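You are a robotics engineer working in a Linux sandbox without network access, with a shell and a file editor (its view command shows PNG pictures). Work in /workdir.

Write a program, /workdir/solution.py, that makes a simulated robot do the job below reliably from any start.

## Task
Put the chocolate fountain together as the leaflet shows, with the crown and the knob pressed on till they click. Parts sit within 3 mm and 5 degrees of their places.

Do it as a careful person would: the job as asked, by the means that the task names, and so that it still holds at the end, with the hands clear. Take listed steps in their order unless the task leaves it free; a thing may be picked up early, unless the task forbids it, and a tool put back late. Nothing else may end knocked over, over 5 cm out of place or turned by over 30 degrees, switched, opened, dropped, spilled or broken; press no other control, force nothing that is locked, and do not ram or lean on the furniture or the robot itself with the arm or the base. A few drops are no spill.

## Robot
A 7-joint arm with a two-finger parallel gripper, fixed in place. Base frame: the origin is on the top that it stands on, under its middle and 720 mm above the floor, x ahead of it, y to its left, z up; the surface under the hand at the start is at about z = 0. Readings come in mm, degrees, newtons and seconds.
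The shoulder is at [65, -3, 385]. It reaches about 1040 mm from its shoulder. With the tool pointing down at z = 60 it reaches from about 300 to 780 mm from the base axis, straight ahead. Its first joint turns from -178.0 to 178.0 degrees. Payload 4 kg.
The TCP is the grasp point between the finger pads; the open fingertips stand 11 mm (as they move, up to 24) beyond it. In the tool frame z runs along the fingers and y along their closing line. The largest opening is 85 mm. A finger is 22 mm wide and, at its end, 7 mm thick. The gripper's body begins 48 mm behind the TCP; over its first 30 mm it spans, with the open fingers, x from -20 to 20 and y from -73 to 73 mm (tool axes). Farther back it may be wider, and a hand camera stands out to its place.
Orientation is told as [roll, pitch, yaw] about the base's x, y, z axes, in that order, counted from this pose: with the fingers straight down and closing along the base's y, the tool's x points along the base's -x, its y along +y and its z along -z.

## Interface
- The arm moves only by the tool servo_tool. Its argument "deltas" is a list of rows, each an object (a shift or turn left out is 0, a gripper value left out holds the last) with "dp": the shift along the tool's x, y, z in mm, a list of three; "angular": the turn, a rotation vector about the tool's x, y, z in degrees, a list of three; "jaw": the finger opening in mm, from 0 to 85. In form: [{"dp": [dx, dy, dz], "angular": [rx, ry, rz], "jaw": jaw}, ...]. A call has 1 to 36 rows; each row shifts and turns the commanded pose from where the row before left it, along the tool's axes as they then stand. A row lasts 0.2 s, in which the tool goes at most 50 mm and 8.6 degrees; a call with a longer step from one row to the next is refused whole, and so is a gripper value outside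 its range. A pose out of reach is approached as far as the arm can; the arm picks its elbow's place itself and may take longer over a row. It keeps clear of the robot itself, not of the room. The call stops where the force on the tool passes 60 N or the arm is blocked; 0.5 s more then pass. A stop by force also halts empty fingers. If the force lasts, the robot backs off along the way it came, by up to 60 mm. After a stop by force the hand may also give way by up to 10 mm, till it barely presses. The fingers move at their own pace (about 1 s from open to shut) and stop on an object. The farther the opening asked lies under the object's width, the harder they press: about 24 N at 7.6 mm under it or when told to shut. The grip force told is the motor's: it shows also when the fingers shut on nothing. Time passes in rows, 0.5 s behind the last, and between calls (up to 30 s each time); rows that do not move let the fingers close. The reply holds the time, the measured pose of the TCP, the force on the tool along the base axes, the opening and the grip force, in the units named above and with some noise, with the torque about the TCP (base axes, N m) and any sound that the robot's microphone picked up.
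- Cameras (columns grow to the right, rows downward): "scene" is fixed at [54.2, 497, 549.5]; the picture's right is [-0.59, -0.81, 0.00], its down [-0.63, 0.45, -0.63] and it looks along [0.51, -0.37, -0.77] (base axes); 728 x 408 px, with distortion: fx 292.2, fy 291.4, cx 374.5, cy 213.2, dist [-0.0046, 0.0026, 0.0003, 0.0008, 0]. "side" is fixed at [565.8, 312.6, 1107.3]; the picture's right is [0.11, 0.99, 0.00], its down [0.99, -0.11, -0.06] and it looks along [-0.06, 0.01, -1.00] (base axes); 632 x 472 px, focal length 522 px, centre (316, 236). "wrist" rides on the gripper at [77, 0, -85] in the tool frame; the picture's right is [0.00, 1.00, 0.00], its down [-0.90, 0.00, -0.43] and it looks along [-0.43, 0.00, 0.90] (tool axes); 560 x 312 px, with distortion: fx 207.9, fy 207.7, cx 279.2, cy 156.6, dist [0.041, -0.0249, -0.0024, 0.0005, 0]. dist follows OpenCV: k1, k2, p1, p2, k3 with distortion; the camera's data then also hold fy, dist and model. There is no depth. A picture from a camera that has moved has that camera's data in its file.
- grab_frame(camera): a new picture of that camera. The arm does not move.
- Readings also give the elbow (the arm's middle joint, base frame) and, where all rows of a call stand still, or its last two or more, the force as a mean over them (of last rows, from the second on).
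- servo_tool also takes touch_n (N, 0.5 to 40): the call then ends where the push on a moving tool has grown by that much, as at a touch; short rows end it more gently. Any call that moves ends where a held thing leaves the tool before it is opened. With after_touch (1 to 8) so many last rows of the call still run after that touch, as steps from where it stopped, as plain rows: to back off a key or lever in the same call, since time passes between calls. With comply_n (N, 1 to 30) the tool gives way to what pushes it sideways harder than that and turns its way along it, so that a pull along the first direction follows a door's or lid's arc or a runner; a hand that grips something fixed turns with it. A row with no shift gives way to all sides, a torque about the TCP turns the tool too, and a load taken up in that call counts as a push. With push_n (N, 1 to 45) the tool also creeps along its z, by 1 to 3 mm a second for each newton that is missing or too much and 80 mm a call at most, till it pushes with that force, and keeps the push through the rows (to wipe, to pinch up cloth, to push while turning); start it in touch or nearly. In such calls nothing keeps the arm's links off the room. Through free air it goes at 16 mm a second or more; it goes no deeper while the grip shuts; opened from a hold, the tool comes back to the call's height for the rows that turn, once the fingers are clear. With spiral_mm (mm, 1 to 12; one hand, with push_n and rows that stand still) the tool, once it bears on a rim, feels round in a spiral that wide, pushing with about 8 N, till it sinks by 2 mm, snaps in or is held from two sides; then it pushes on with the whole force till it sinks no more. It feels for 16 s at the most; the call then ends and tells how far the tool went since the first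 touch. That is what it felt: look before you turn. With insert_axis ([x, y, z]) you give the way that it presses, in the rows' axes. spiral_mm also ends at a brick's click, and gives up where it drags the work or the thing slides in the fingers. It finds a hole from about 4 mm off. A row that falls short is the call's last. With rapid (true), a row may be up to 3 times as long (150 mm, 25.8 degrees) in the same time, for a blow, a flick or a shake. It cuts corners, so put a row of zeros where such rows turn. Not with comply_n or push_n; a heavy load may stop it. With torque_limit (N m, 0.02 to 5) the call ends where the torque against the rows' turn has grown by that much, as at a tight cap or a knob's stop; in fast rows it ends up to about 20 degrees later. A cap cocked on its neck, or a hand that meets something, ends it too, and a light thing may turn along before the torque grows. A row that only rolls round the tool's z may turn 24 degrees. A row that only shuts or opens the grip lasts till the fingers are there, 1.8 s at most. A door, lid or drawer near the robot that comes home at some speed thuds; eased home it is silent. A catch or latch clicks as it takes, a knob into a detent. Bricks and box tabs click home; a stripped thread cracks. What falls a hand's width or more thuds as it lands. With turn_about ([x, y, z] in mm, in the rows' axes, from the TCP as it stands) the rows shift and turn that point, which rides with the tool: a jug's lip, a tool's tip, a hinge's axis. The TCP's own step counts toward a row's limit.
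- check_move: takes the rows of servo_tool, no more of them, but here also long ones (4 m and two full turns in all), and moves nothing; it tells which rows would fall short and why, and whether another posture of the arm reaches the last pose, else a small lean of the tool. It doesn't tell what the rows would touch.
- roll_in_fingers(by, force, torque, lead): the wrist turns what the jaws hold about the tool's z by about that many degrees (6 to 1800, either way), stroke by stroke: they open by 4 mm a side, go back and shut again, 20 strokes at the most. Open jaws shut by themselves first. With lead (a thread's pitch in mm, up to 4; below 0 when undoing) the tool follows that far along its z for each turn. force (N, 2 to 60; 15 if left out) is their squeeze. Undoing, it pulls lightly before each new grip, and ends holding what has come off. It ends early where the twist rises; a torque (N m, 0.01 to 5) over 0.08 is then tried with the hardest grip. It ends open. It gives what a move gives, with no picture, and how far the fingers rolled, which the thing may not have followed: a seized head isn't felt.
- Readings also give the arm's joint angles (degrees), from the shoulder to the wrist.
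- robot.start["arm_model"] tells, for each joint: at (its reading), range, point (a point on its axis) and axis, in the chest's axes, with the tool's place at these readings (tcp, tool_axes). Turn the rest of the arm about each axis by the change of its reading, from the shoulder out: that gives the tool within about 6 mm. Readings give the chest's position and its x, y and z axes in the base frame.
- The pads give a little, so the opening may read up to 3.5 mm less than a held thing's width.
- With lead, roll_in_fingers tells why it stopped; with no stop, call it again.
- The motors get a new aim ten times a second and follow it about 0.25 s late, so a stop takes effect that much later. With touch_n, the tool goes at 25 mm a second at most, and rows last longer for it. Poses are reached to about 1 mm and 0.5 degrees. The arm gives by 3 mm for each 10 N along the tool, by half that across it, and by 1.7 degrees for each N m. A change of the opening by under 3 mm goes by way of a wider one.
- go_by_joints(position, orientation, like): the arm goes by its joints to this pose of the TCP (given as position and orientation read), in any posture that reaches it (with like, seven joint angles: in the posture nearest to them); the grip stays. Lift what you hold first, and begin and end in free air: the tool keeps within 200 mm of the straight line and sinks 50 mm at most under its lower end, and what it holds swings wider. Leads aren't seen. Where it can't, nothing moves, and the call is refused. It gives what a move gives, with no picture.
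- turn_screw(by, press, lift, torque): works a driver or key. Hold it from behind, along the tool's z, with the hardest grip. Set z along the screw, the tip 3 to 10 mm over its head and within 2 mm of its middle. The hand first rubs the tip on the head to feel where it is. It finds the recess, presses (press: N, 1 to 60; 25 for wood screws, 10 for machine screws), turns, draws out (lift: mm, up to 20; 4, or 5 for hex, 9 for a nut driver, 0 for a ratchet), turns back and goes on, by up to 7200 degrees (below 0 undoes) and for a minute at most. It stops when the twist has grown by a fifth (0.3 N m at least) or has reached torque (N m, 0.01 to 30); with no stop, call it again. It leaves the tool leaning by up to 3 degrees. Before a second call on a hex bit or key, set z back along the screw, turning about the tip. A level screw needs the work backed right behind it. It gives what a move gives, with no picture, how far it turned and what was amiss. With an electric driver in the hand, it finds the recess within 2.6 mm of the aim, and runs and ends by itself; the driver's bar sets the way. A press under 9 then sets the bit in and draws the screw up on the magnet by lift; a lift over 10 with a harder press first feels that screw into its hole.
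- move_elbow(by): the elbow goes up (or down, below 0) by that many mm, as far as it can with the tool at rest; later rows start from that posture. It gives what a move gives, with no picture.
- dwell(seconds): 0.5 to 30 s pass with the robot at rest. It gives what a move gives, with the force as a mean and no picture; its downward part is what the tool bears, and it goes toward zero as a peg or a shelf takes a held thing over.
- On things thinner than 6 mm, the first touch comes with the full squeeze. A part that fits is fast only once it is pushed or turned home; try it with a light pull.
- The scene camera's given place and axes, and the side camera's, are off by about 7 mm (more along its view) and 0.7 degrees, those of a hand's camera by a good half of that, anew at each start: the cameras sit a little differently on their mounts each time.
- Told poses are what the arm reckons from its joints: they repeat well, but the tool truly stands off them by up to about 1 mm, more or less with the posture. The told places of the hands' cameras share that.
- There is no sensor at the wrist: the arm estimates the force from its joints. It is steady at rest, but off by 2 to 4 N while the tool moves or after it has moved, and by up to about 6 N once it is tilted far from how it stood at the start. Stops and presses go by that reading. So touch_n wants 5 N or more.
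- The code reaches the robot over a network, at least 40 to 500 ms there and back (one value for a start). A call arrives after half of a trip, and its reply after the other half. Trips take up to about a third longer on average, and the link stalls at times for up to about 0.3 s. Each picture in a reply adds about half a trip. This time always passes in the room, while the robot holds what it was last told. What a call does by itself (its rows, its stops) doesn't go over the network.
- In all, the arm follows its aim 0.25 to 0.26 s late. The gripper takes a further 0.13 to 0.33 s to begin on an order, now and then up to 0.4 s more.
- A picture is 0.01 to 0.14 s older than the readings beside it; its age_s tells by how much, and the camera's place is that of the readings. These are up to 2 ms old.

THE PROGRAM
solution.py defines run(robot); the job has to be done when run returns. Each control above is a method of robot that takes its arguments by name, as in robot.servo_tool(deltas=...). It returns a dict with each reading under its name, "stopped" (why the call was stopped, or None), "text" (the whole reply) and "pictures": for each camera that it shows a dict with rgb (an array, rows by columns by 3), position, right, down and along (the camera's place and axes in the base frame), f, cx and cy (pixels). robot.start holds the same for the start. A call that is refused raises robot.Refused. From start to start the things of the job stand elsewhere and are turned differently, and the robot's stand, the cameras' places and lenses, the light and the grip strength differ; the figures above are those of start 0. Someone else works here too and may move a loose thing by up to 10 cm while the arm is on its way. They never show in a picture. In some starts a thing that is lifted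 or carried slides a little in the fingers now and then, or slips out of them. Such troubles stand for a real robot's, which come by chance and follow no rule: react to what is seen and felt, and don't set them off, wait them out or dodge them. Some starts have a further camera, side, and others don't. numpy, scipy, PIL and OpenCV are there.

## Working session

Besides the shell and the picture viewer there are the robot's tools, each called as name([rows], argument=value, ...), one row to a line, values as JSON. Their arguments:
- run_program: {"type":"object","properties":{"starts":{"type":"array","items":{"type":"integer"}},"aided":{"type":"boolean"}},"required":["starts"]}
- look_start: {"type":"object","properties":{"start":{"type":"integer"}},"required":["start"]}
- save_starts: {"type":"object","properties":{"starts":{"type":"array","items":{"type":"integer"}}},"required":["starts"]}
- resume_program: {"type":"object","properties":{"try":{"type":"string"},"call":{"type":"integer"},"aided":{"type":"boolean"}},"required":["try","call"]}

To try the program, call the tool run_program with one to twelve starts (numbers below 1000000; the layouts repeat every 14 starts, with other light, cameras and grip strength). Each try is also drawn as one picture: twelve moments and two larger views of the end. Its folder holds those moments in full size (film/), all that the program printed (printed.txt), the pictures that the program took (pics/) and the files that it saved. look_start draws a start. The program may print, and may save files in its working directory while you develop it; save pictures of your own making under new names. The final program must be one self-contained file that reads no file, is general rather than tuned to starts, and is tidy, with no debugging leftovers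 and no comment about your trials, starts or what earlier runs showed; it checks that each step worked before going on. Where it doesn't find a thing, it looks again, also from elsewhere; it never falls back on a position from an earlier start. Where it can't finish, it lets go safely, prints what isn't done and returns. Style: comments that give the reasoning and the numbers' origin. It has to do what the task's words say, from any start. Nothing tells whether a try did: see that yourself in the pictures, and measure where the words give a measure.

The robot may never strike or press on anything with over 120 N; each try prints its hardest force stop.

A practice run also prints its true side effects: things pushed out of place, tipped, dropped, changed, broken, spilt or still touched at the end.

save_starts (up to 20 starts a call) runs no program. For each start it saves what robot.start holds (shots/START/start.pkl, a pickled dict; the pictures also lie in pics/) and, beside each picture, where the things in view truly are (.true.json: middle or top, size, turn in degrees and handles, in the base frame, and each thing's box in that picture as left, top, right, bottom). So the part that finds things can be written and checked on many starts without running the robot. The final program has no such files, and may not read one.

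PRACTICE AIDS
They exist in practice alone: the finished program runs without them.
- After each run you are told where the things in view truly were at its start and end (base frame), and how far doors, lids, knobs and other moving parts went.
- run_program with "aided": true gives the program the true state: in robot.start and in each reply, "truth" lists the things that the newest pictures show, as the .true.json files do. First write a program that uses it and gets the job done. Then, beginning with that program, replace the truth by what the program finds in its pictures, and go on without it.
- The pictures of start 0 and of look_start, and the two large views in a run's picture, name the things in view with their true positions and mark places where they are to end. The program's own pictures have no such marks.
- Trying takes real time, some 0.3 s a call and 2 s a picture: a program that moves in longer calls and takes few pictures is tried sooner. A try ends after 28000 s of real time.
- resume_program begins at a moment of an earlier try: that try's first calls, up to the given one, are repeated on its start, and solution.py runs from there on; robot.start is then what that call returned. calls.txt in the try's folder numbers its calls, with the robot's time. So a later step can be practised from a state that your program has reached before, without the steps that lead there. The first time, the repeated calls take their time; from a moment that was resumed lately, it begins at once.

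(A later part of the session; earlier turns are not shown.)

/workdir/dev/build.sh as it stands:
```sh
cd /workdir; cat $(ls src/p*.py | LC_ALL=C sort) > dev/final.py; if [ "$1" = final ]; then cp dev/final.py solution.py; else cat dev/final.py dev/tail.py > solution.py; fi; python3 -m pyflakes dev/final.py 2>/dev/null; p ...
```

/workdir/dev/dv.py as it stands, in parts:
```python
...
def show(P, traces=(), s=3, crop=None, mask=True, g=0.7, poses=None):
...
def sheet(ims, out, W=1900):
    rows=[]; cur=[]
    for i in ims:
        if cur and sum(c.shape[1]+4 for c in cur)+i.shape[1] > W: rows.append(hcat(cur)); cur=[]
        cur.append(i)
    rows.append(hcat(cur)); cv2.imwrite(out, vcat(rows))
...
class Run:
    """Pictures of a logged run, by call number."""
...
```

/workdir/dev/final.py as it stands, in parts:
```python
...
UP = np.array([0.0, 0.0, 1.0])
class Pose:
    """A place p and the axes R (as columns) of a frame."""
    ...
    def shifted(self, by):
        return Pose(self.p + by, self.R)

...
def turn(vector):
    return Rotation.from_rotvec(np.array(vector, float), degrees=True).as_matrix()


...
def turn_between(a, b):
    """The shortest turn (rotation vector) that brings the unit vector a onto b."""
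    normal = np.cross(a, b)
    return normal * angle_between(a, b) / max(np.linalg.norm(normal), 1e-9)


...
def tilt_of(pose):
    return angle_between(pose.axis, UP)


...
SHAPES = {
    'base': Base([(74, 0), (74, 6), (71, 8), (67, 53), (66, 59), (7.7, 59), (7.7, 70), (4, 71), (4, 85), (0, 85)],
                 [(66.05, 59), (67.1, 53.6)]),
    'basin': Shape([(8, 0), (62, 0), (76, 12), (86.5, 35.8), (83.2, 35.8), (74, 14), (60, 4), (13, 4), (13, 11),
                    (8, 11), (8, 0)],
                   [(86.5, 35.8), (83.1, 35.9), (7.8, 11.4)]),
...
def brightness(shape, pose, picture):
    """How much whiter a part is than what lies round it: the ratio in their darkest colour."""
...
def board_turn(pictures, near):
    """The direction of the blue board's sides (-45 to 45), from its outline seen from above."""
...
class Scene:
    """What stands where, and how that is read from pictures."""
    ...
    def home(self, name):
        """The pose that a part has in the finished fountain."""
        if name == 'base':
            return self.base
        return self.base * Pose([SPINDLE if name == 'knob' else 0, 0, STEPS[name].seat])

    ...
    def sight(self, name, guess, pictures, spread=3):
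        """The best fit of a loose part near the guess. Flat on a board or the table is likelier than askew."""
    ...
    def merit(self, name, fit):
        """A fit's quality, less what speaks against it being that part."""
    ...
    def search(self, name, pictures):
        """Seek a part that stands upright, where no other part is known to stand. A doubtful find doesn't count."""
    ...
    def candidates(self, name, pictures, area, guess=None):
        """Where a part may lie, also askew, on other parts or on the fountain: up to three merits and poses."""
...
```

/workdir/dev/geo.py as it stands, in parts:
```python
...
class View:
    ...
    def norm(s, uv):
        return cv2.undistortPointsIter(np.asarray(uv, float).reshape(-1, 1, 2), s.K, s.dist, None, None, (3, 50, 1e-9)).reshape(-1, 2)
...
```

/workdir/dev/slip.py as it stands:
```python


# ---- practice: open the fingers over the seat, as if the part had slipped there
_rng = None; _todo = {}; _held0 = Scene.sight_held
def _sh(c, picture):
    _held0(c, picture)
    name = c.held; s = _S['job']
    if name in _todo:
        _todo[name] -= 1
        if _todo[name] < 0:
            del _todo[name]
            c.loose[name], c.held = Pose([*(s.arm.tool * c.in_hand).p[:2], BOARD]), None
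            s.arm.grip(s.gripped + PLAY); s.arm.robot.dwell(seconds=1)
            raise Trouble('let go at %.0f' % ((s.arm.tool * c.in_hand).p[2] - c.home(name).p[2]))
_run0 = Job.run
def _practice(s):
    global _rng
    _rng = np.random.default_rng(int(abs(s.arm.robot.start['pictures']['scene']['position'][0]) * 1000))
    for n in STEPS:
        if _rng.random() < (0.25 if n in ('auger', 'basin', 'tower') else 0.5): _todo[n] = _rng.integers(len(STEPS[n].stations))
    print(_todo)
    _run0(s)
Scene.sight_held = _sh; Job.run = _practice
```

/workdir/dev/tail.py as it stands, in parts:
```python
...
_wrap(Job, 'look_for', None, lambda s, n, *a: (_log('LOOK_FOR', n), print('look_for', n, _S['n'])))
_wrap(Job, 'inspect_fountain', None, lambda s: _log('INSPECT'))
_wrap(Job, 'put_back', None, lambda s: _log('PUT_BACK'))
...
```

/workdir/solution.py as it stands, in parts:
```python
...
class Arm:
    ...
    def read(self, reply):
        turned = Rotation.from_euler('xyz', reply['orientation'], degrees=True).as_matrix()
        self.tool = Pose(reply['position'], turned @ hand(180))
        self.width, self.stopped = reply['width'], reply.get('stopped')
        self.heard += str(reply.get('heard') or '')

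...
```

```bash
cd /workdir && sed -i "s/_wrap(Job, 'inspect_fountain', None, lambda s: _log('INSPECT'))/_wrap(Job, 'inspect_fountain', None, lambda s, *a: _log('INSPECT'))/" dev/tail.py && sed -i "s/(0.25 if n in ('auger', 'basin', 'tower') else 0.5)/(0.55 if n in ('auger', 'basin', 'tower') else 0.15)/" dev/slip.py && bash dev/build.sh && cat dev/slip.py >> solution.py && cat dev/fake.py | head -40 && python3 -c "
import os; os.chdir('/tmp'); exec(open('/workdir/solution.py').read()); print('ok')"
```

```text
1479 dev/final.py
exec(open('/workdir/dev/final.py').read())
import json,glob,time
TN = {'base':'chocolate fountain base','basin':'fountain basin','auger':'fountain auger','tower':'fountain tower','largest tier':'largest fountain tier','large tier':'large fountain tier','small tier':'small fountain tier','smallest tier':'smallest fountain tier','crown':'fountain crown','knob':'control knob'}
class R:
    start={'position':[400,300,330],'orientation':[0,0,0],'width':85}; Refused=KeyError
    def check_move(s,deltas): return {}
def job(s):
    T={}
    for f in glob.glob(f'/workdir/shots/{s}/pics/*.true.json'):
        for t in json.load(open(f))['things']: T[t['name']]=t
    if any(v not in T for v in TN.values()): return None
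    j=Job(R()); c_=j.scene
    for n,v in TN.items():
        c=np.array(T[v]['centre'],float); c[2]=BOARD
        if n=='base': y=T[v]['yaw']-90; c_.base=Pose((c-32*heading(y))*[1,1,0],turn(UP*y))
        else: c_.loose[n]=Pose(c)
    j.board=T[TN['auger']]['yaw']-90; j.rack={**c_.loose,'auger':c_.loose['basin']}
    return j
if __name__=='__main__':
  for s in range(14):
    j=job(s); t0=time.time(); out=[]
    if not j: continue
    c_=j.scene
    for n in STEPS:
        w=j.choose_way(n); p=w.grip(c_.loose[n]); c=c_.crowding(p,STEPS[n].width+18,n); st=strain(p); ih=p.inverse()*c_.loose.pop(n)
        b=min(j.placing_azimuths(n,w),key=lambda x:j.placing_cost(n,ih,x))
        c_.held,c_.in_hand=n,ih; j.arm.tool=p.shifted(UP*25); j.arm.width=STEPS[n].width; g=j.over_seat(b,STEPS[n].stations[0])
        j.gripped=STEPS[n].width; r=j.carrying_route(g); er=min(map(elbow_room,poses_along(r))); low=(r[0]*ih).p[2]; c_.held=None
        if STEPS[n].lean<30: out.append(f"{n[:2]} {w.azimuth}({c:.0f},{st:.0f})>{b:.0f}({j.placing_cost(n,ih,b):.0f})h{low:.0f},{flat_distance(r[-2].p,g.p):.0f}")
        c_.built.append(n)
    print(s,' '.join(out),round(time.time()-t0,1))
ok
```

```bash
cd /workdir && timeout 500 python3 dev/fake.py 2>&1 | cut -c1-200 | tail -15; python3 - <<'P'
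# offline check of the vision after the tidy-up: same survey pictures, same finds
exec(open('/workdir/dev/dv.py').read())
r=Run('017_start55'); ns=sorted(r.by)[:5]
pics=[r[n] for n in ns]
c=Scene()
for n in ('basin','largest tier','large tier','small tier','base','tower','smallest tier','crown','knob','auger'):
    print(n, c.search(n,pics), (c.loose.get(n) or c.base).p.round(1))
print(board_turn(pics,c.loose['auger'].p), c.console)
print([(round(m,2),p.p.round()) for m,p in c.candidates('crown',pics[3:],(c.loose['crown'].p[:2]-60,c.loose['crown'].p[:2]+60))])
P
```

```text
0 ba 10(0,0)>40(59)h35,200 au 0(0,0)>-9(11)h35,150 to 0(0,0)>50(0)h35,150 cr 40(0,1)>50(0)h35,200 kn 20(0,0)>-10(140)h35,70 4.2
1 ba 10(0,0)>20(62)h35,200 au 10(0,0)>-23(19)h55,150 to -10(0,0)>50(0)h35,200 cr 40(0,1)>50(0)h35,200 kn 20(0,0)>-30(146)h35,70 5.7
2 ba 10(0,0)>30(60)h35,200 au 10(0,0)>-12(13)h35,200 to 0(0,0)>50(0)h35,150 cr 40(0,1)>50(0)h35,200 kn 20(0,0)>-20(143)h35,70 4.7
3 ba 10(0,0)>40(59)h35,200 au 10(0,0)>-3(8)h55,150 to 0(0,0)>50(0)h35,150 cr 50(0,2)>50(0)h35,200 kn 20(0,0)>0(139)h35,110 5.6
4 ba 10(0,0)>20(62)h35,200 au 10(0,0)>-25(18)h55,150 to 0(0,0)>50(0)h35,200 cr 50(0,2)>50(0)h35,200 kn 20(0,0)>-30(146)h35,70 5.7
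5 ba 10(0,0)>30(61)h35,200 au 10(0,0)>-10(17)h55,150 to 0(0,0)>50(0)h35,150 cr 40(0,1)>50(0)h35,200 kn 20(0,0)>-20(145)h35,70 5.2
6 ba 10(0,0)>30(61)h35,200 au 10(0,0)>-6(13)h55,150 to 0(0,0)>50(0)h35,200 cr 40(0,1)>50(0)h35,200 kn 20(0,0)>-10(142)h35,70 6.2
7 ba 10(0,0)>70(62)h35,200 au 0(0,0)>27(2)h35,150 to 0(0,0)>50(0)h35,150 cr 40(0,1)>50(0)h35,200 kn 20(0,0)>30(135)h35,110 4.5
8 ba 10(0,0)>50(59)h35,200 au 0(0,0)>4(6)h55,150 to 0(0,0)>50(0)h35,200 cr 40(0,1)>50(0)h35,200 kn 20(0,0)>10(138)h35,110 6.0
9 ba 10(0,0)>60(60)h35,200 au 10(0,0)>24(4)h35,150 to 0(0,0)>50(0)h35,150 cr 40(0,1)>50(0)h35,200 kn 20(0,0)>20(136)h35,110 4.1
10 ba 10(0,0)>60(59)h35,200 au 0(0,0)>13(3)h35,200 to 0(0,0)>40(0)h35,150 cr 40(0,1)>40(0)h35,200 kn 20(0,0)>20(137)h35,110 5.6
11 ba 10(0,0)>40(60)h35,200 au 0(0,0)>-3(10)h55,150 to 0(0,0)>50(0)h35,150 cr 40(0,1)>50(0)h35,200 kn 20(0,0)>0(139)h35,70 5.8
12 ba 10(0,0)>20(62)h35,200 au 10(0,0)>-23(19)h55,150 to -10(0,0)>50(0)h55,150 cr 40(0,1)>50(0)h35,200 kn 20(0,0)>-30(146)h35,70 7.0
13 ba 10(0,0)>40(59)h35,200 au 10(0,0)>0(8)h55,150 to 0(0,0)>50(0)h35,150 cr 50(0,2)>50(0)h35,200 kn 20(0,0)>0(139)h35,110 5.2
basin True [360.6  35.7   7.9]
largest tier True [330.4 599.    7.8]
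large tier True [467.7 736.9   7.8]
small tier True [475.8 598.5   8. ]
base True [352.8 336.4  -0.7]
tower True [516.6 -38.4   8. ]
smallest tier True [316.6 738.4   7.9]
crown True [499.3  97.    7.8]
knob True [490.4 163.2   8. ]
auger True [507.1  32.1   8. ]
7.206062316894531 -3.3712404006409553
[(np.float64(0.56), array([499.,  97.,   8.])), (np.float64(0.43), array([453.,  81.,  24.])), (np.float64(0.36), array([460.,  58.,  25.]))]
```

run_program(starts=[94,95,96,97,98,99,100,101,102,103,104,105], aided=true)

```text
start 94: the program ran to its end; ended at 865 s after 372 calls; force stops 0; side effects: none; picture: runs/021_start94/film.png
truly, at the start (base frame, mm): chocolate fountain base middle [442.0, 350.0, 43.0], turned 104.0 degrees; fountain basin middle [370.0, 54.0, 27.0], turned 91.0 degrees; fountain auger middle [515.0, 35.0, 92.0], turned 91.0 degrees; fountain tower middle [517.0, -36.0, 92.0], turned 91.0 degrees; largest fountain tier middle [343.0, 611.0, 22.0], turned 90.0 degrees; large fountain tier middle [489.0, 738.0, 22.0], turned 90.0 degrees; small fountain tier middle [488.0, 600.0, 22.0], turned 90.0 degrees; smallest fountain tier middle [339.0, 751.0, 22.0], turned 90.0 degrees; fountain crown middle [514.0, 100.0, 21.0], turned 91.0 degrees; control knob middle [513.0, 167.0, 19.0], turned 91.0 degrees; leaflet middle [117.0, 465.0, 133.0], turned 100.0 degrees
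truly, at the end (base frame, mm): chocolate fountain base middle [442.0, 350.0, 43.0], turned 104.0 degrees; fountain basin middle [411.0, 341.0, 78.0], turned 140.0 degrees; fountain auger middle [411.0, 342.0, 155.0], turned 109.0 degrees; fountain tower middle [410.0, 341.0, 147.0], turned 118.0 degrees; largest fountain tier middle [410.0, 341.0, 113.0], turned -2.0 degrees; large fountain tier middle [410.0, 341.0, 141.0], turned 58.0 degrees; small fountain tier middle [410.0, 341.0, 169.0], turned 72.0 degrees; smallest fountain tier middle [411.0, 341.0, 197.0], turned 30.0 degrees; fountain crown middle [410.0, 341.0, 233.0], turned 85.0 degrees; control knob middle [520.0, 369.0, 40.0], turned 92.0 degrees; teal drying board middle [414.0, 671.0, 5.0], turned 90.0 degrees
{'basin': np.int64(0), 'tower': np.int64(2)}
Fitting the basin: let go at 46.
look_for basin 49
Fitting the tower: the tower slipped out of the fingers.
look_for tower 131
Fitting the tower: let go at 26.
look_for tower 174
Fitting the smallest tier: the smallest tier slipped out of the fingers.
look_for smallest tier 278
The fountain is put together.
a1 <0.7> l0 l0 s2 s1 c0 k-0 | calls 372 sim 864

start 95: the program ran to its end; ended at 558 s after 307 calls; force stops 0; side effects: none; picture: runs/021_start95/film.png
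truly, at the start (base frame, mm): chocolate fountain base middle [391.0, 376.0, 43.0], turned 87.0 degrees; fountain basin middle [355.0, 57.0, 27.0], turned 90.0 degrees; fountain auger middle [500.0, 36.0, 92.0], turned 90.0 degrees; fountain tower middle [501.0, -35.0, 92.0], turned 90.0 degrees; largest fountain tier middle [337.0, 551.0, 22.0], turned 96.0 degrees; large fountain tier middle [467.0, 694.0, 22.0], turned 96.0 degrees; small fountain tier middle [483.0, 557.0, 22.0], turned 96.0 degrees; smallest fountain tier middle [317.0, 690.0, 22.0], turned 96.0 degrees; fountain crown middle [499.0, 101.0, 21.0], turned 90.0 degrees; control knob middle [499.0, 168.0, 19.0], turned 90.0 degrees; leaflet middle [115.0, 456.0, 133.0], turned 96.0 degrees
truly, at the end (base frame, mm): chocolate fountain base middle [358.0, 313.0, 43.0], turned 90.0 degrees; fountain basin middle [325.0, 314.0, 78.0], turned 128.0 degrees; fountain auger middle [326.0, 313.0, 155.0], turned 89.0 degrees; fountain tower middle [326.0, 314.0, 147.0], turned 139.0 degrees; largest fountain tier middle [326.0, 314.0, 113.0], turned 67.0 degrees; large fountain tier middle [326.0, 314.0, 141.0], turned 126.0 degrees; small fountain tier middle [325.0, 314.0, 169.0], turned 144.0 degrees; smallest fountain tier middle [326.0, 314.0, 197.0], turned 66.0 degrees; fountain crown middle [326.0, 314.0, 233.0], turned 98.0 degrees; control knob middle [438.0, 313.0, 40.0], turned 71.0 degrees; blue drying board middle [400.0, 58.0, 12.0], turned 90.0 degrees; leaflet middle [115.0, 456.0, 133.0], turned 96.0 degrees; teal drying board middle [400.0, 618.0, 5.0], turned 96.0 degrees
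{'basin': np.int64(0), 'tower': np.int64(1)}
look_for base 27
Fitting the basin: let go at 47.
look_for basin 60
Fitting the tower: let go at 150.
look_for tower 132
The fountain is put together.
a0 <1.4> l1 l28 l1 s1 s1 c0 k-0 | calls 307 sim 558

start 96: the program ran to its end; ended at 887 s after 412 calls; force stops 0; side effects: none; picture: runs/021_start96/film.png
truly, at the start (base frame, mm): chocolate fountain base middle [438.0, 380.0, 43.0], turned 59.0 degrees; fountain basin middle [359.0, 48.0, 27.0], turned 92.0 degrees; fountain auger middle [505.0, 31.0, 92.0], turned 92.0 degrees; fountain tower middle [507.0, -40.0, 92.0], turned 92.0 degrees; largest fountain tier middle [344.0, 597.0, 22.0], turned 87.0 degrees; large fountain tier middle [494.0, 718.0, 22.0], turned 87.0 degrees; small fountain tier middle [488.0, 580.0, 22.0], turned 87.0 degrees; smallest fountain tier middle [345.0, 737.0, 22.0], turned 87.0 degrees; fountain crown middle [502.0, 95.0, 21.0], turned 92.0 degrees; control knob middle [500.0, 162.0, 19.0], turned 92.0 degrees; blue drying board middle [404.0, 49.0, 12.0], turned 92.0 degrees
truly, at the end (base frame, mm): chocolate fountain base middle [483.0, 329.0, 43.0], turned 57.0 degrees; fountain basin middle [456.0, 346.0, 78.0], turned 65.0 degrees; fountain auger middle [457.0, 346.0, 155.0], turned -121.0 degrees; fountain tower middle [456.0, 346.0, 147.0], turned 149.0 degrees; largest fountain tier middle [456.0, 346.0, 113.0], turned 36.0 degrees; large fountain tier middle [456.0, 345.0, 141.0], turned 66.0 degrees; small fountain tier middle [456.0, 346.0, 169.0], turned 79.0 degrees; smallest fountain tier middle [456.0, 346.0, 197.0], turned 36.0 degrees; fountain crown middle [456.0,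 346.0, 233.0], turned 91.0 degrees; control knob middle [550.0, 285.0, 40.0], turned 42.0 degrees; blue drying board middle [404.0, 49.0, 12.0], turned 92.0 degrees
{'basin': np.int64(0), 'auger': np.int64(0), 'tower': np.int64(1)}
Fitting the basin: let go at 45.
look_for basin 49
Fitting the basin: the fountain is not where it was.
look_for base 113
look_for basin 123
Fitting the auger: let go at 71.
look_for auger 189
Fitting the tower: let go at 151.
look_for tower 230
The fountain is put together.
b-0 <1.3> l1 l1 s1 s2 c2 k0 | calls 412 sim 887

start 97: the program ran to its end; ended at 718 s after 322 calls; force stops 0; side effects: none; picture: runs/021_start97/film.png
truly, at the start (base frame, mm): chocolate fountain base middle [384.0, 335.0, 43.0], turned 87.0 degrees; fountain basin middle [361.0, 36.0, 27.0], turned 97.0 degrees; fountain auger middle [507.0, 32.0, 92.0], turned 97.0 degrees; fountain tower middle [516.0, -38.0, 92.0], turned 97.0 degrees; largest fountain tier middle [330.0, 600.0, 22.0], turned 94.0 degrees; large fountain tier middle [467.0, 736.0, 22.0], turned 94.0 degrees; small fountain tier middle [476.0, 599.0, 22.0], turned 94.0 degrees; smallest fountain tier middle [316.0, 739.0, 22.0], turned 94.0 degrees; fountain crown middle [499.0, 97.0, 21.0], turned 97.0 degrees; control knob middle [490.0, 163.0, 19.0], turned 97.0 degrees; leaflet middle [128.0, 437.0, 133.0], turned 92.0 degrees
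truly, at the end (base frame, mm): chocolate fountain base middle [384.0, 335.0, 43.0], turned 87.0 degrees; fountain basin middle [353.0, 337.0, 78.0], turned 126.0 degrees; fountain auger middle [352.0, 337.0, 155.0], turned 85.0 degrees; fountain tower middle [352.0, 336.0, 147.0], turned 153.0 degrees; largest fountain tier middle [352.0, 336.0, 113.0], turned 59.0 degrees; large fountain tier middle [353.0, 337.0, 141.0], turned 126.0 degrees; small fountain tier middle [352.0, 336.0, 169.0], turned 63.0 degrees; smallest fountain tier middle [352.0, 337.0, 197.0], turned -7.0 degrees; fountain crown middle [352.0, 336.0, 233.0], turned 96.0 degrees; control knob middle [464.0, 331.0, 40.0], turned 77.0 degrees; leaflet middle [128.0, 437.0, 133.0], turned 92.0 degrees; blue drying board middle [405.0, 42.0, 12.0], turned 97.0 degrees
{'tower': np.int64(2), 'largest tier': np.int64(1), 'large tier': np.int64(0)}
Fitting the tower: let go at 25.
look_for tower 114
Fitting the largest tier: let go at 38.
look_for largest tier 149
look_for large tier 167
Fitting the large tier: let go at 112.
look_for large tier 205
The fountain is put together.
b-0 a0 <1.6> s1 s1 c1 k-0 | calls 322 sim 718

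start 98: the program ran to its end; ended at 682 s after 329 calls; force stops 0; side effects: none; picture: runs/021_start98/film.png
truly, at the start (base frame, mm): chocolate fountain base middle [380.0, 332.0, 43.0], turned 81.0 degrees; fountain basin middle [370.0, 55.0, 27.0], turned 90.0 degrees; fountain auger middle [515.0, 33.0, 92.0], turned 90.0 degrees; fountain tower middle [515.0, -38.0, 92.0], turned 90.0 degrees; largest fountain tier middle [345.0, 573.0, 22.0], turned 97.0 degrees; large fountain tier middle [474.0, 718.0, 22.0], turned 97.0 degrees; small fountain tier middle [491.0, 581.0, 22.0], turned 97.0 degrees; smallest fountain tier middle [324.0, 712.0, 22.0], turned 97.0 degrees; fountain crown middle [515.0, 98.0, 21.0], turned 90.0 degrees; control knob middle [515.0, 165.0, 19.0], turned 90.0 degrees; blue drying board middle [415.0, 55.0, 12.0], turned 90.0 degrees
truly, at the end (base frame, mm): chocolate fountain base middle [380.0, 332.0, 43.0], turned 82.0 degrees; fountain basin middle [348.0, 337.0, 78.0], turned 118.0 degrees; fountain auger middle [348.0, 336.0, 155.0], turned 82.0 degrees; fountain tower middle [347.0, 337.0, 147.0], turned 142.0 degrees; largest fountain tier middle [348.0, 337.0, 113.0], turned 58.0 degrees; large fountain tier middle [347.0, 336.0, 141.0], turned 115.0 degrees; small fountain tier middle [347.0, 337.0, 169.0], turned 136.0 degrees; smallest fountain tier middle [347.0, 337.0, 197.0], turned 3.0 degrees; fountain crown middle [347.0, 337.0, 233.0], turned 99.0 degrees; control knob middle [459.0, 320.0, 40.0], turned 61.0 degrees; blue drying board middle [415.0, 55.0, 12.0], turned 90.0 degrees; leaflet middle [106.0, 423.0, 133.0], turned 88.0 degrees
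{'basin': np.int64(0), 'auger': np.int64(0), 'tower': np.int64(2), 'smallest tier': np.int64(1)}
Fitting the basin: let go at 45.
look_for basin 49
Fitting the auger: let go at 70.
look_for auger 87
Fitting the tower: let go at 24.
look_for tower 130
look_for large tier 174
Fitting the smallest tier: let go at 41.
look_for smallest tier 265
The fountain is put together.
<1.4> l0 l0 s1 c1 k-0 | calls 329 sim 682

start 99: the program ran to its end; ended at 1963 s after 816 calls; force stops 0; side effects: none; picture: runs/021_start99/film.png
truly, at the start (base frame, mm): chocolate fountain base middle [410.0, 362.0, 43.0], turned 60.0 degrees; fountain basin middle [369.0, 46.0, 27.0], turned 93.0 degrees; fountain auger middle [515.0, 31.0, 92.0], turned 93.0 degrees; fountain tower middle [519.0, -40.0, 92.0], turned 93.0 degrees; largest fountain tier middle [345.0, 601.0, 22.0], turned 87.0 degrees; large fountain tier middle [496.0, 722.0, 22.0], turned 87.0 degrees; small fountain tier middle [489.0, 584.0, 22.0], turned 87.0 degrees; smallest fountain tier middle [347.0, 741.0, 22.0], turned 87.0 degrees; fountain crown middle [512.0, 96.0, 21.0], turned 93.0 degrees; control knob middle [509.0, 163.0, 19.0], turned 93.0 degrees; blue drying board middle [414.0, 48.0, 12.0], turned 93.0 degrees
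truly, at the end (base frame, mm): chocolate fountain base middle [410.0, 362.0, 43.0], turned 60.0 degrees; fountain basin middle [383.0, 378.0, 78.0], turned 103.0 degrees; fountain auger middle [370.0, 361.0, 157.0], turned -119.0 degrees; fountain tower middle [519.0, -40.0, 92.0], turned 93.0 degrees; largest fountain tier middle [345.0, 601.0, 22.0], turned 87.0 degrees; large fountain tier middle [496.0, 722.0, 22.0], turned 87.0 degrees; small fountain tier middle [489.0, 584.0, 22.0], turned 87.0 degrees; smallest fountain tier middle [347.0, 741.0, 22.0], turned 87.0 degrees; fountain crown middle [512.0, 96.0, 21.0], turned 93.0 degrees; control knob middle [509.0, 163.0, 19.0], turned 93.0 degrees; blue drying board middle [414.0, 48.0, 12.0], turned 93.0 degrees
{'auger': np.int64(0), 'small tier': np.int64(0), 'crown': np.int64(0), 'knob': np.int64(1)}
Fitting the auger: let go at 70.
look_for auger 79
Fitting the auger: the auger is nowhere to be seen.
look_for auger 185
Fitting the auger: the auger is nowhere to be seen.
look_for auger 281
Fitting the auger: the auger is nowhere to be seen.
look_for auger 368
Fitting the auger: the auger is nowhere to be seen.
look_for auger 446
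Fitting the auger: the auger is nowhere to be seen.
look_for auger 524
Fitting the auger: the auger is nowhere to be seen.
look_for auger 603
Fitting the auger: the auger is nowhere to be seen.
look_for auger 681
Fitting the auger: the auger is nowhere to be seen.
look_for auger 750
Fitting the auger: the auger is nowhere to be seen.
Giving up: the auger could not be fitted. Not fitted: auger, tower, largest tier, large tier, small tier, smallest tier, crown, knob
b-0 | calls 816 sim 1963

start 100: the program ran to its end; ended at 680 s after 343 calls; force stops 0; side effects: none; picture: runs/021_start100/film.png
truly, at the start (base frame, mm): chocolate fountain base middle [420.0, 346.0, 43.0], turned 71.0 degrees; fountain basin middle [369.0, 53.0, 27.0], turned 93.0 degrees; fountain auger middle [514.0, 38.0, 92.0], turned 93.0 degrees; fountain tower middle [518.0, -32.0, 92.0], turned 93.0 degrees; largest fountain tier middle [327.0, 602.0, 22.0], turned 84.0 degrees; large fountain tier middle [484.0, 714.0, 22.0], turned 84.0 degrees; small fountain tier middle [470.0, 577.0, 22.0], turned 84.0 degrees; smallest fountain tier middle [336.0, 741.0, 22.0], turned 84.0 degrees; fountain crown middle [511.0, 103.0, 21.0], turned 93.0 degrees; control knob middle [508.0, 170.0, 19.0], turned 93.0 degrees; blue drying board middle [413.0, 56.0, 12.0], turned 93.0 degrees
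truly, at the end (base frame, mm): chocolate fountain base middle [420.0, 346.0, 43.0], turned 71.0 degrees; fountain basin middle [390.0, 357.0, 78.0], turned 112.0 degrees; fountain auger middle [390.0, 357.0, 155.0], turned 70.0 degrees; fountain tower middle [391.0, 358.0, 147.0], turned 143.0 degrees; largest fountain tier middle [391.0, 358.0, 113.0], turned 14.0 degrees; large fountain tier middle [390.0, 358.0, 141.0], turned 53.0 degrees; small fountain tier middle [391.0, 358.0, 169.0], turned 114.0 degrees; smallest fountain tier middle [391.0, 358.0, 197.0], turned 44.0 degrees; fountain crown middle [391.0, 358.0, 233.0], turned 101.0 degrees; control knob middle [496.0, 321.0, 40.0], turned 55.0 degrees; blue drying board middle [413.0, 56.0, 12.0], turned 93.0 degrees
{'basin': np.int64(0), 'crown': np.int64(0), 'knob': np.int64(0)}
Fitting the basin: let go at 46.
look_for basin 50
Fitting the crown: let go at 70.
look_for crown 266
Fitting the knob: let go at 89.
look_for knob 323
The fountain is put together.
a0 <2.0> t0 l1 l1 s1 s1 <1.6> <1.6> | calls 343 sim 680

start 101: the program ran to its end; ended at 557 s after 282 calls; force stops 0; side effects: none; picture: runs/021_start101/film.png
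truly, at the start (base frame, mm): chocolate fountain base middle [421.0, 366.0, 43.0], turned 86.0 degrees; fountain basin middle [366.0, 46.0, 27.0], turned 99.0 degrees; fountain auger middle [513.0, 46.0, 92.0], turned 99.0 degrees; fountain tower middle [523.0, -25.0, 92.0], turned 99.0 degrees; largest fountain tier middle [339.0, 602.0, 22.0], turned 90.0 degrees; large fountain tier middle [484.0, 730.0, 22.0], turned 90.0 degrees; small fountain tier middle [484.0, 592.0, 22.0], turned 90.0 degrees; smallest fountain tier middle [334.0, 742.0, 22.0], turned 90.0 degrees; fountain crown middle [503.0, 110.0, 21.0], turned 99.0 degrees; control knob middle [493.0, 176.0, 19.0], turned 99.0 degrees; leaflet middle [99.0, 402.0, 133.0], turned 99.0 degrees
truly, at the end (base frame, mm): chocolate fountain base middle [421.0, 366.0, 43.0], turned 85.0 degrees; fountain basin middle [389.0, 369.0, 78.0], turned 129.0 degrees; fountain auger middle [389.0, 369.0, 155.0], turned 86.0 degrees; fountain tower middle [389.0, 370.0, 147.0], turned 153.0 degrees; largest fountain tier middle [390.0, 370.0, 113.0], turned -2.0 degrees; large fountain tier middle [390.0, 370.0, 141.0], turned 69.0 degrees; small fountain tier middle [389.0, 370.0, 169.0], turned 93.0 degrees; smallest fountain tier middle [390.0, 370.0, 197.0], turned 28.0 degrees; fountain crown middle [389.0, 370.0, 233.0], turned 97.0 degrees; control knob middle [501.0, 360.0, 40.0], turned 78.0 degrees; teal drying board middle [409.0, 662.0, 5.0], turned 90.0 degrees
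{'tower': np.int64(0), 'small tier': np.int64(0)}
Fitting the tower: let go at 190.
look_for tower 108
Fitting the small tier: let go at 84.
look_for small tier 192
The fountain is put together.
b-1 a-0 <1.2> l-0 l-0 s1 c1 k-0 | calls 282 sim 557

start 102: the program ran to its end; ended at 813 s after 378 calls; force stops 0; side effects: none; picture: runs/021_start102/film.png
truly, at the start (base frame, mm): chocolate fountain base middle [412.0, 363.0, 43.0], turned 61.0 degrees; fountain basin middle [361.0, 41.0, 27.0], turned 96.0 degrees; fountain auger middle [507.0, 34.0, 92.0], turned 96.0 degrees; fountain tower middle [515.0, -36.0, 92.0], turned 96.0 degrees; largest fountain tier middle [336.0, 582.0, 22.0], turned 88.0 degrees; large fountain tier middle [485.0, 705.0, 22.0], turned 88.0 degrees; small fountain tier middle [481.0, 568.0, 22.0], turned 88.0 degrees; smallest fountain tier middle [336.0, 722.0, 22.0], turned 88.0 degrees; fountain crown middle [501.0, 99.0, 21.0], turned 96.0 degrees; control knob middle [493.0, 166.0, 19.0], turned 96.0 degrees; blue drying board middle [406.0, 46.0, 12.0], turned 96.0 degrees
truly, at the end (base frame, mm): chocolate fountain base middle [412.0, 363.0, 43.0], turned 61.0 degrees; fountain basin middle [385.0, 379.0, 78.0], turned 101.0 degrees; fountain auger middle [384.0, 379.0, 155.0], turned 59.0 degrees; fountain tower middle [385.0, 379.0, 147.0], turned 147.0 degrees; largest fountain tier middle [386.0, 379.0, 113.0], turned -17.0 degrees; large fountain tier middle [385.0, 379.0, 141.0], turned 71.0 degrees; small fountain tier middle [385.0, 379.0, 169.0], turned 117.0 degrees; smallest fountain tier middle [386.0, 379.0, 197.0], turned 36.0 degrees; fountain crown middle [385.0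, 379.0, 233.0], turned 95.0 degrees; control knob middle [482.0, 324.0, 40.0], turned 46.0 degrees; blue drying board middle [406.0, 46.0, 12.0], turned 96.0 degrees; leaflet middle [107.0, 408.0, 133.0], turned 88.0 degrees
{'tower': np.int64(2), 'small tier': np.int64(1)}
Fitting the tower: let go at 26.
look_for tower 116
look_for largest tier 133
Fitting the large tier: the large tier slipped out of the fingers.
look_for large tier 193
Fitting the small tier: the small tier slipped out of the fingers.
look_for small tier 251
Fitting the small tier: let go at 39.
look_for small tier 289
The fountain is put together.
b-0 a-0 <1.3> l-0 (slid 3) l-0 s0 (slid 5) c0 k-1 | calls 378 sim 813

start 103: the program ran to its end; ended at 713 s after 322 calls; force stops 0; side effects: none; picture: runs/021_start103/film.png
truly, at the start (base frame, mm): chocolate fountain base middle [382.0, 399.0, 43.0], turned 70.0 degrees; fountain basin middle [370.0, 55.0, 27.0], turned 90.0 degrees; fountain auger middle [515.0, 33.0, 92.0], turned 90.0 degrees; fountain tower middle [515.0, -38.0, 92.0], turned 90.0 degrees; largest fountain tier middle [320.0, 602.0, 22.0], turned 90.0 degrees; large fountain tier middle [465.0, 730.0, 22.0], turned 90.0 degrees; small fountain tier middle [465.0, 592.0, 22.0], turned 90.0 degrees; smallest fountain tier middle [315.0, 742.0, 22.0], turned 90.0 degrees; fountain crown middle [515.0, 98.0, 21.0], turned 90.0 degrees; control knob middle [515.0, 165.0, 19.0], turned 90.0 degrees; blue drying board middle [415.0, 55.0, 12.0], turned 90.0 degrees
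truly, at the end (base frame, mm): chocolate fountain base middle [382.0, 399.0, 43.0], turned 70.0 degrees; fountain basin middle [352.0, 410.0, 78.0], turned 107.0 degrees; fountain auger middle [352.0, 410.0, 155.0], turned 67.0 degrees; fountain tower middle [352.0, 409.0, 147.0], turned 141.0 degrees; largest fountain tier middle [351.0, 410.0, 113.0], turned -13.0 degrees; large fountain tier middle [352.0, 409.0, 141.0], turned 91.0 degrees; small fountain tier middle [352.0, 409.0, 169.0], turned 129.0 degrees; smallest fountain tier middle [352.0, 409.0, 197.0], turned -2.0 degrees; fountain crown middle [352.0, 409.0, 233.0], turned 92.0 degrees; control knob middle [457.0, 371.0, 40.0], turned 51.0 degrees; leaflet middle [90.0, 364.0, 133.0], turned 91.0 degrees; teal drying board middle [390.0, 662.0, 5.0], turned 90.0 degrees; blue drying board middle [415.0, 55.0, 12.0], turned 90.0 degrees
{'basin': np.int64(0)}
Fitting the basin: let go at 45.
look_for basin 49
look_for smallest tier 228
The fountain is put together.
a-0 <0.9> t0 l0 l-0 s-0 s-0 c0 k0 | calls 322 sim 712

start 104: the program ran to its end; ended at 591 s after 317 calls; force stops 0; side effects: none; picture: runs/021_start104/film.png
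truly, at the start (base frame, mm): chocolate fountain base middle [408.0, 402.0, 43.0], turned 76.0 degrees; fountain basin middle [366.0, 53.0, 27.0], turned 92.0 degrees; fountain auger middle [512.0, 36.0, 92.0], turned 92.0 degrees; fountain tower middle [514.0, -35.0, 92.0], turned 92.0 degrees; largest fountain tier middle [331.0, 617.0, 22.0], turned 87.0 degrees; large fountain tier middle [482.0, 738.0, 22.0], turned 87.0 degrees; small fountain tier middle [476.0, 601.0, 22.0], turned 87.0 degrees; smallest fountain tier middle [333.0, 757.0, 22.0], turned 87.0 degrees; fountain crown middle [510.0, 101.0, 21.0], turned 92.0 degrees; control knob middle [508.0, 168.0, 19.0], turned 92.0 degrees; leaflet middle [106.0, 443.0, 133.0], turned 96.0 degrees
truly, at the end (base frame, mm): chocolate fountain base middle [407.0, 401.0, 43.0], turned 75.0 degrees; fountain basin middle [377.0, 410.0, 78.0], turned 111.0 degrees; fountain auger middle [377.0, 409.0, 155.0], turned 72.0 degrees; fountain tower middle [377.0, 409.0, 147.0], turned 142.0 degrees; largest fountain tier middle [377.0, 409.0, 113.0], turned -13.0 degrees; large fountain tier middle [377.0, 408.0, 141.0], turned 76.0 degrees; small fountain tier middle [377.0, 409.0, 169.0], turned 91.0 degrees; smallest fountain tier middle [377.0, 409.0, 197.0], turned 28.0 degrees; fountain crown middle [377.0, 409.0, 233.0], turned 95.0 degrees; control knob middle [485.0, 381.0, 40.0], turned 62.0 degrees; teal drying board middle [404.0, 674.0, 5.0], turned 87.0 degrees
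{'crown': np.int64(0)}
look_for small tier 168
Fitting the crown: let go at 71.
look_for crown 258
The fountain is put together.
b-0 a-0 <0.9> t0 l1 l0 s1 s1 <-0.0> k-0 | calls 317 sim 591

start 105: the program ran to its end; ended at 603 s after 329 calls; force stops 0; side effects: none; picture: runs/021_start105/film.png
truly, at the start (base frame, mm): chocolate fountain base middle [402.0, 346.0, 43.0], turned 120.0 degrees; fountain basin middle [360.0, 55.0, 27.0], turned 93.0 degrees; fountain auger middle [506.0, 40.0, 92.0], turned 93.0 degrees; fountain tower middle [509.0, -31.0, 92.0], turned 93.0 degrees; largest fountain tier middle [345.0, 575.0, 22.0], turned 91.0 degrees; large fountain tier middle [487.0, 705.0, 22.0], turned 91.0 degrees; small fountain tier middle [490.0, 567.0, 22.0], turned 91.0 degrees; smallest fountain tier middle [337.0, 715.0, 22.0], turned 91.0 degrees; fountain crown middle [503.0, 105.0, 21.0], turned 93.0 degrees; control knob middle [500.0, 172.0, 19.0], turned 93.0 degrees; leaflet middle [135.0, 481.0, 133.0], turned 87.0 degrees; teal drying board middle [414.0, 636.0, 5.0], turned 91.0 degrees
truly, at the end (base frame, mm): chocolate fountain base middle [402.0, 346.0, 43.0], turned 120.0 degrees; fountain basin middle [375.0, 330.0, 78.0], turned 155.0 degrees; fountain auger middle [374.0, 330.0, 155.0], turned 120.0 degrees; fountain tower middle [374.0, 330.0, 147.0], turned 150.0 degrees; largest fountain tier middle [374.0, 330.0, 113.0], turned 56.0 degrees; large fountain tier middle [374.0, 330.0, 141.0], turned 50.0 degrees; small fountain tier middle [374.0, 329.0, 169.0], turned 64.0 degrees; smallest fountain tier middle [374.0, 330.0, 197.0], turned 51.0 degrees; fountain crown middle [374.0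, 330.0, 233.0], turned 102.0 degrees; control knob middle [471.0, 386.0, 40.0], turned 107.0 degrees; teal drying board middle [414.0, 636.0, 5.0], turned 91.0 degrees; leaflet middle [135.0, 481.0, 133.0], turned 87.0 degrees
{'basin': np.int64(0), 'auger': np.int64(1)}
Fitting the basin: let go at 46.
look_for basin 49
Fitting the auger: let go at 24.
look_for auger 89
Fitting the small tier: the small tier slipped out of the fingers.
look_for small tier 204
The fountain is put together.
<1.2> t0 l0 l0 (slid 5) s1 s0 c0 k2 <0.7> | calls 329 sim 603
```

```bash
cd /workdir; grep -n -E 'CANDIDATES|PICKED|LOOK$|TROUBLE|LOOK_FOR' runs/021_start99/log.txt | sed -n 18,62p | cut -c1-260; python3 - <<'P'
exec(open('/workdir/dev/dv.py').read())
r=Run('021_start99'); ns=[n for n in sorted(r.by) if n>70][:9]
sheet([show(r[n],s=1) for n in ns],'/workdir/v/a.png',1720)
print(ns, r[ns[-1]].truth.get('fountain auger'))
P
```

```text
135:  #73 LOOK
141:TROUBLE let go at 70
145:  #79 LOOK
148:LOOK_FOR auger
150:  #81 LOOK
152:  #83 LOOK
154:  #85 LOOK
155:CANDIDATES auger ['0.32 [296.2 302.5 13.8] tilt[21.4 22.3]', '0.29 [273.4 276.8 15.2] tilt[23.2 22.5]', '0.25 [285.7 289.3 12.0] tilt[22.5 22.3]']  TRUE[369.0 360.0] z[74.0, 241.0] yaw-209.0 tilt16
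158:  #89 LOOK
162:  #93 LOOK
163:CANDIDATES auger ['0.24 [282.6 344.6 9.9] tilt[17.1 0.4]']  TRUE[369.0 360.0] z[74.0, 241.0] yaw-209.0 tilt16
167:  #98 LOOK
171:  #102 LOOK
172:CANDIDATES auger []  TRUE[369.0 360.0] z[74.0, 241.0] yaw-209.0 tilt16
176:  #107 LOOK
180:  #111 LOOK
181:CANDIDATES auger []  TRUE[370.0 361.0] z[74.0, 241.0] yaw-209.0 tilt15
182:PICKED auger False [382.2 377.7 8.0] tilt[0.0 0.0]  TRUE[370.0 361.0] z[74.0, 241.0] yaw-209.0 tilt15
185:  #114 LOOK
187:  #116 LOOK
189:  #118 LOOK
191:  #120 LOOK
193:  #122 LOOK
195:  #124 LOOK
196:CANDIDATES auger ['0.25 [508.8 597.8 14.0] tilt[-11.5 11.8]', '0.24 [548.2 717.0 15.2] tilt[-23.8 -23.5]', '0.24 [476.5 680.0 -0.7] tilt[0.0 0.0]']  TRUE[370.0 361.0] z[74.0, 241.0] yaw-209.0 tilt15
199:  #128 LOOK
203:  #132 LOOK
204:CANDIDATES auger ['0.31 [485.1 619.5 -0.7] tilt[0.0 0.0]', '0.30 [520.7 589.1 4.9] tilt[-12.3 10.5]']  TRUE[370.0 361.0] z[74.0, 241.0] yaw-209.0 tilt15
208:  #137 LOOK
212:  #141 LOOK
213:CANDIDATES auger ['0.26 [489.0 676.3 -0.6] tilt[15.7 0.1]']  TRUE[370.0 361.0] z[74.0, 241.0] yaw-209.0 tilt15
217:  #146 LOOK
221:  #150 LOOK
222:CANDIDATES auger ['0.23 [452.9 709.9 9.4] tilt[9.8 -11.1]']  TRUE[370.0 361.0] z[74.0, 241.0] yaw-209.0 tilt15
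223:PICKED auger False [382.2 377.7 8.0] tilt[0.0 0.0]  TRUE[370.0 361.0] z[74.0, 241.0] yaw-209.0 tilt15
226:  #153 LOOK
228:  #155 LOOK
230:  #157 LOOK
232:  #159 LOOK
234:  #161 LOOK
236:  #163 LOOK
237:CANDIDATES auger ['0.34 [602.8 792.4 11.6] tilt[10.9 -13.5]', '0.25 [525.0 -113.2 13.7] tilt[0.1 31.7]', '0.23 [607.2 376.3 7.5] tilt[-11.6 10.9]']  TRUE[370.0 361.0] z[74.0, 241.0] yaw-209.0 tilt15
241:  #168 LOOK
245:  #172 LOOK
246:CANDIDATES auger []  TRUE[370.0 361.0] z[74.0, 241.0] yaw-209.0 tilt15
[73, 79, 81, 83, 85, 89, 93, 98, 102] {'name': 'fountain auger', 'centre': [369.0, 360.0, 157.0], 'size': [24.0, 24.0, 166.0], 'yaw': -119.0, 'tilt': 16, 'foot_top_z': [74.0, 241.0]}
```

View /workdir/v/a.png

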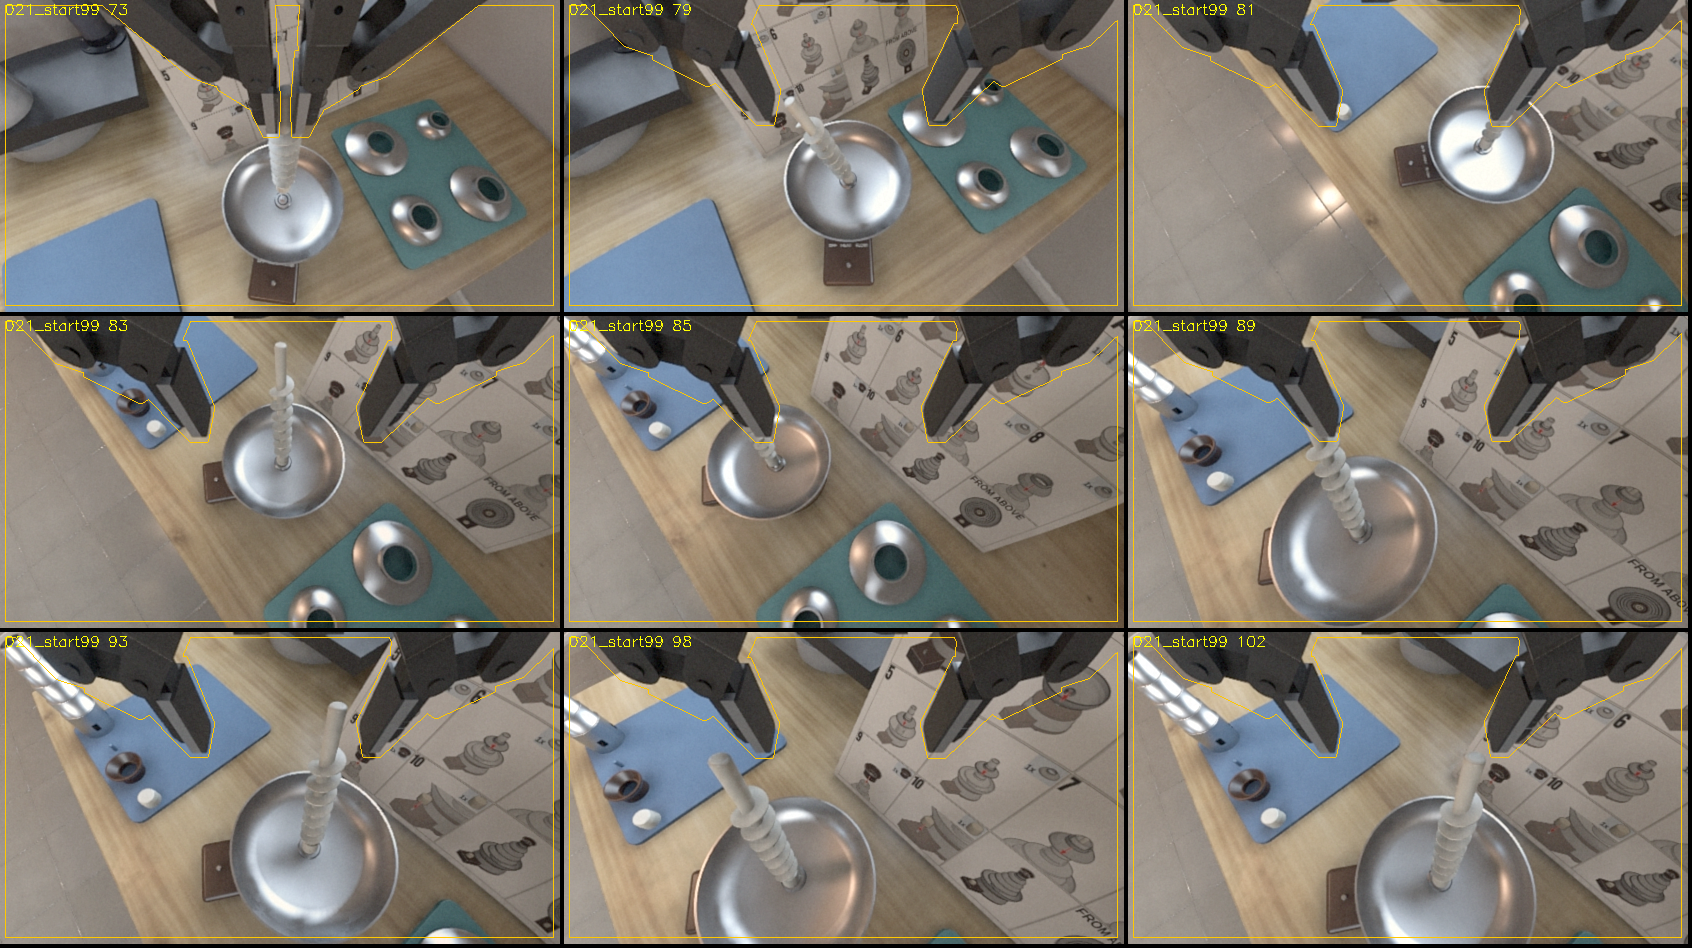

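```bash
cd /workdir && cat > dev/cock.py <<'P'
exec(open('/workdir/dev/dv.py').read())
import time
r=Run('021_start99')
def scene(n):
    m=r.by[n]; c=Scene(); c.base=Pose(*m['base']); c.built=m['built']; c.loose={k:Pose(*v) for k,v in m['loose'].items()}; return c
c=scene(85); sh=SHAPES['auger']
true=c.home('auger').shifted(UP*3); ax=np.array([369,360,157.])-true.p; true=Pose(true.p,turn(turn_between(UP,ax/np.linalg.norm(ax))))
for ns in ([81,83,85],[89,93],[98,102]):
    pics=[r[n] for n in ns]
    f=c.sight('auger',true,pics)
    print(ns, round(f.quality,2), f.share, f.pose.p.round(1), tilt_of(f.pose), [round(brightness(sh,f.pose,p),2) for p in pics], c.merit('auger',f))
    t=time.time(); print([(round(m,2),p.p.round(),round(tilt_of(p))) for m,p in c.candidates('auger',pics,(true.p[:2]-140,true.p[:2]+140),c.loose['auger'])], time.time()-t)
P
python3 dev/cock.py
```

```text
[81, 83, 85] 0.53 1.0 [382.7 378.2  76.3] 15.969359407305735 [0.0, np.float32(1.09), 0.0] 0.0
[(np.float64(0.35), array([297., 300.,  14.]), 33), (np.float64(0.29), array([273., 277.,  15.]), 34)] 30.59329128265381
[89, 93] 0.53 1.0 [382.8 378.1  76.2] 16.00774694317487 [np.float32(1.01), np.float32(0.91)] 0.0
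[(np.float64(0.35), array([226., 489.,  16.]), 37), (np.float64(0.23), array([355., 269.,  10.]), 32)] 22.914547443389893
[98, 102] 0.55 1.0 [382.7 378.3  76.2] 16.03023127986649 [np.float32(1.06), np.float32(0.99)] 0.0
[(np.float64(0.3), array([224., 472.,  11.]), 36)] 22.697715759277344
```

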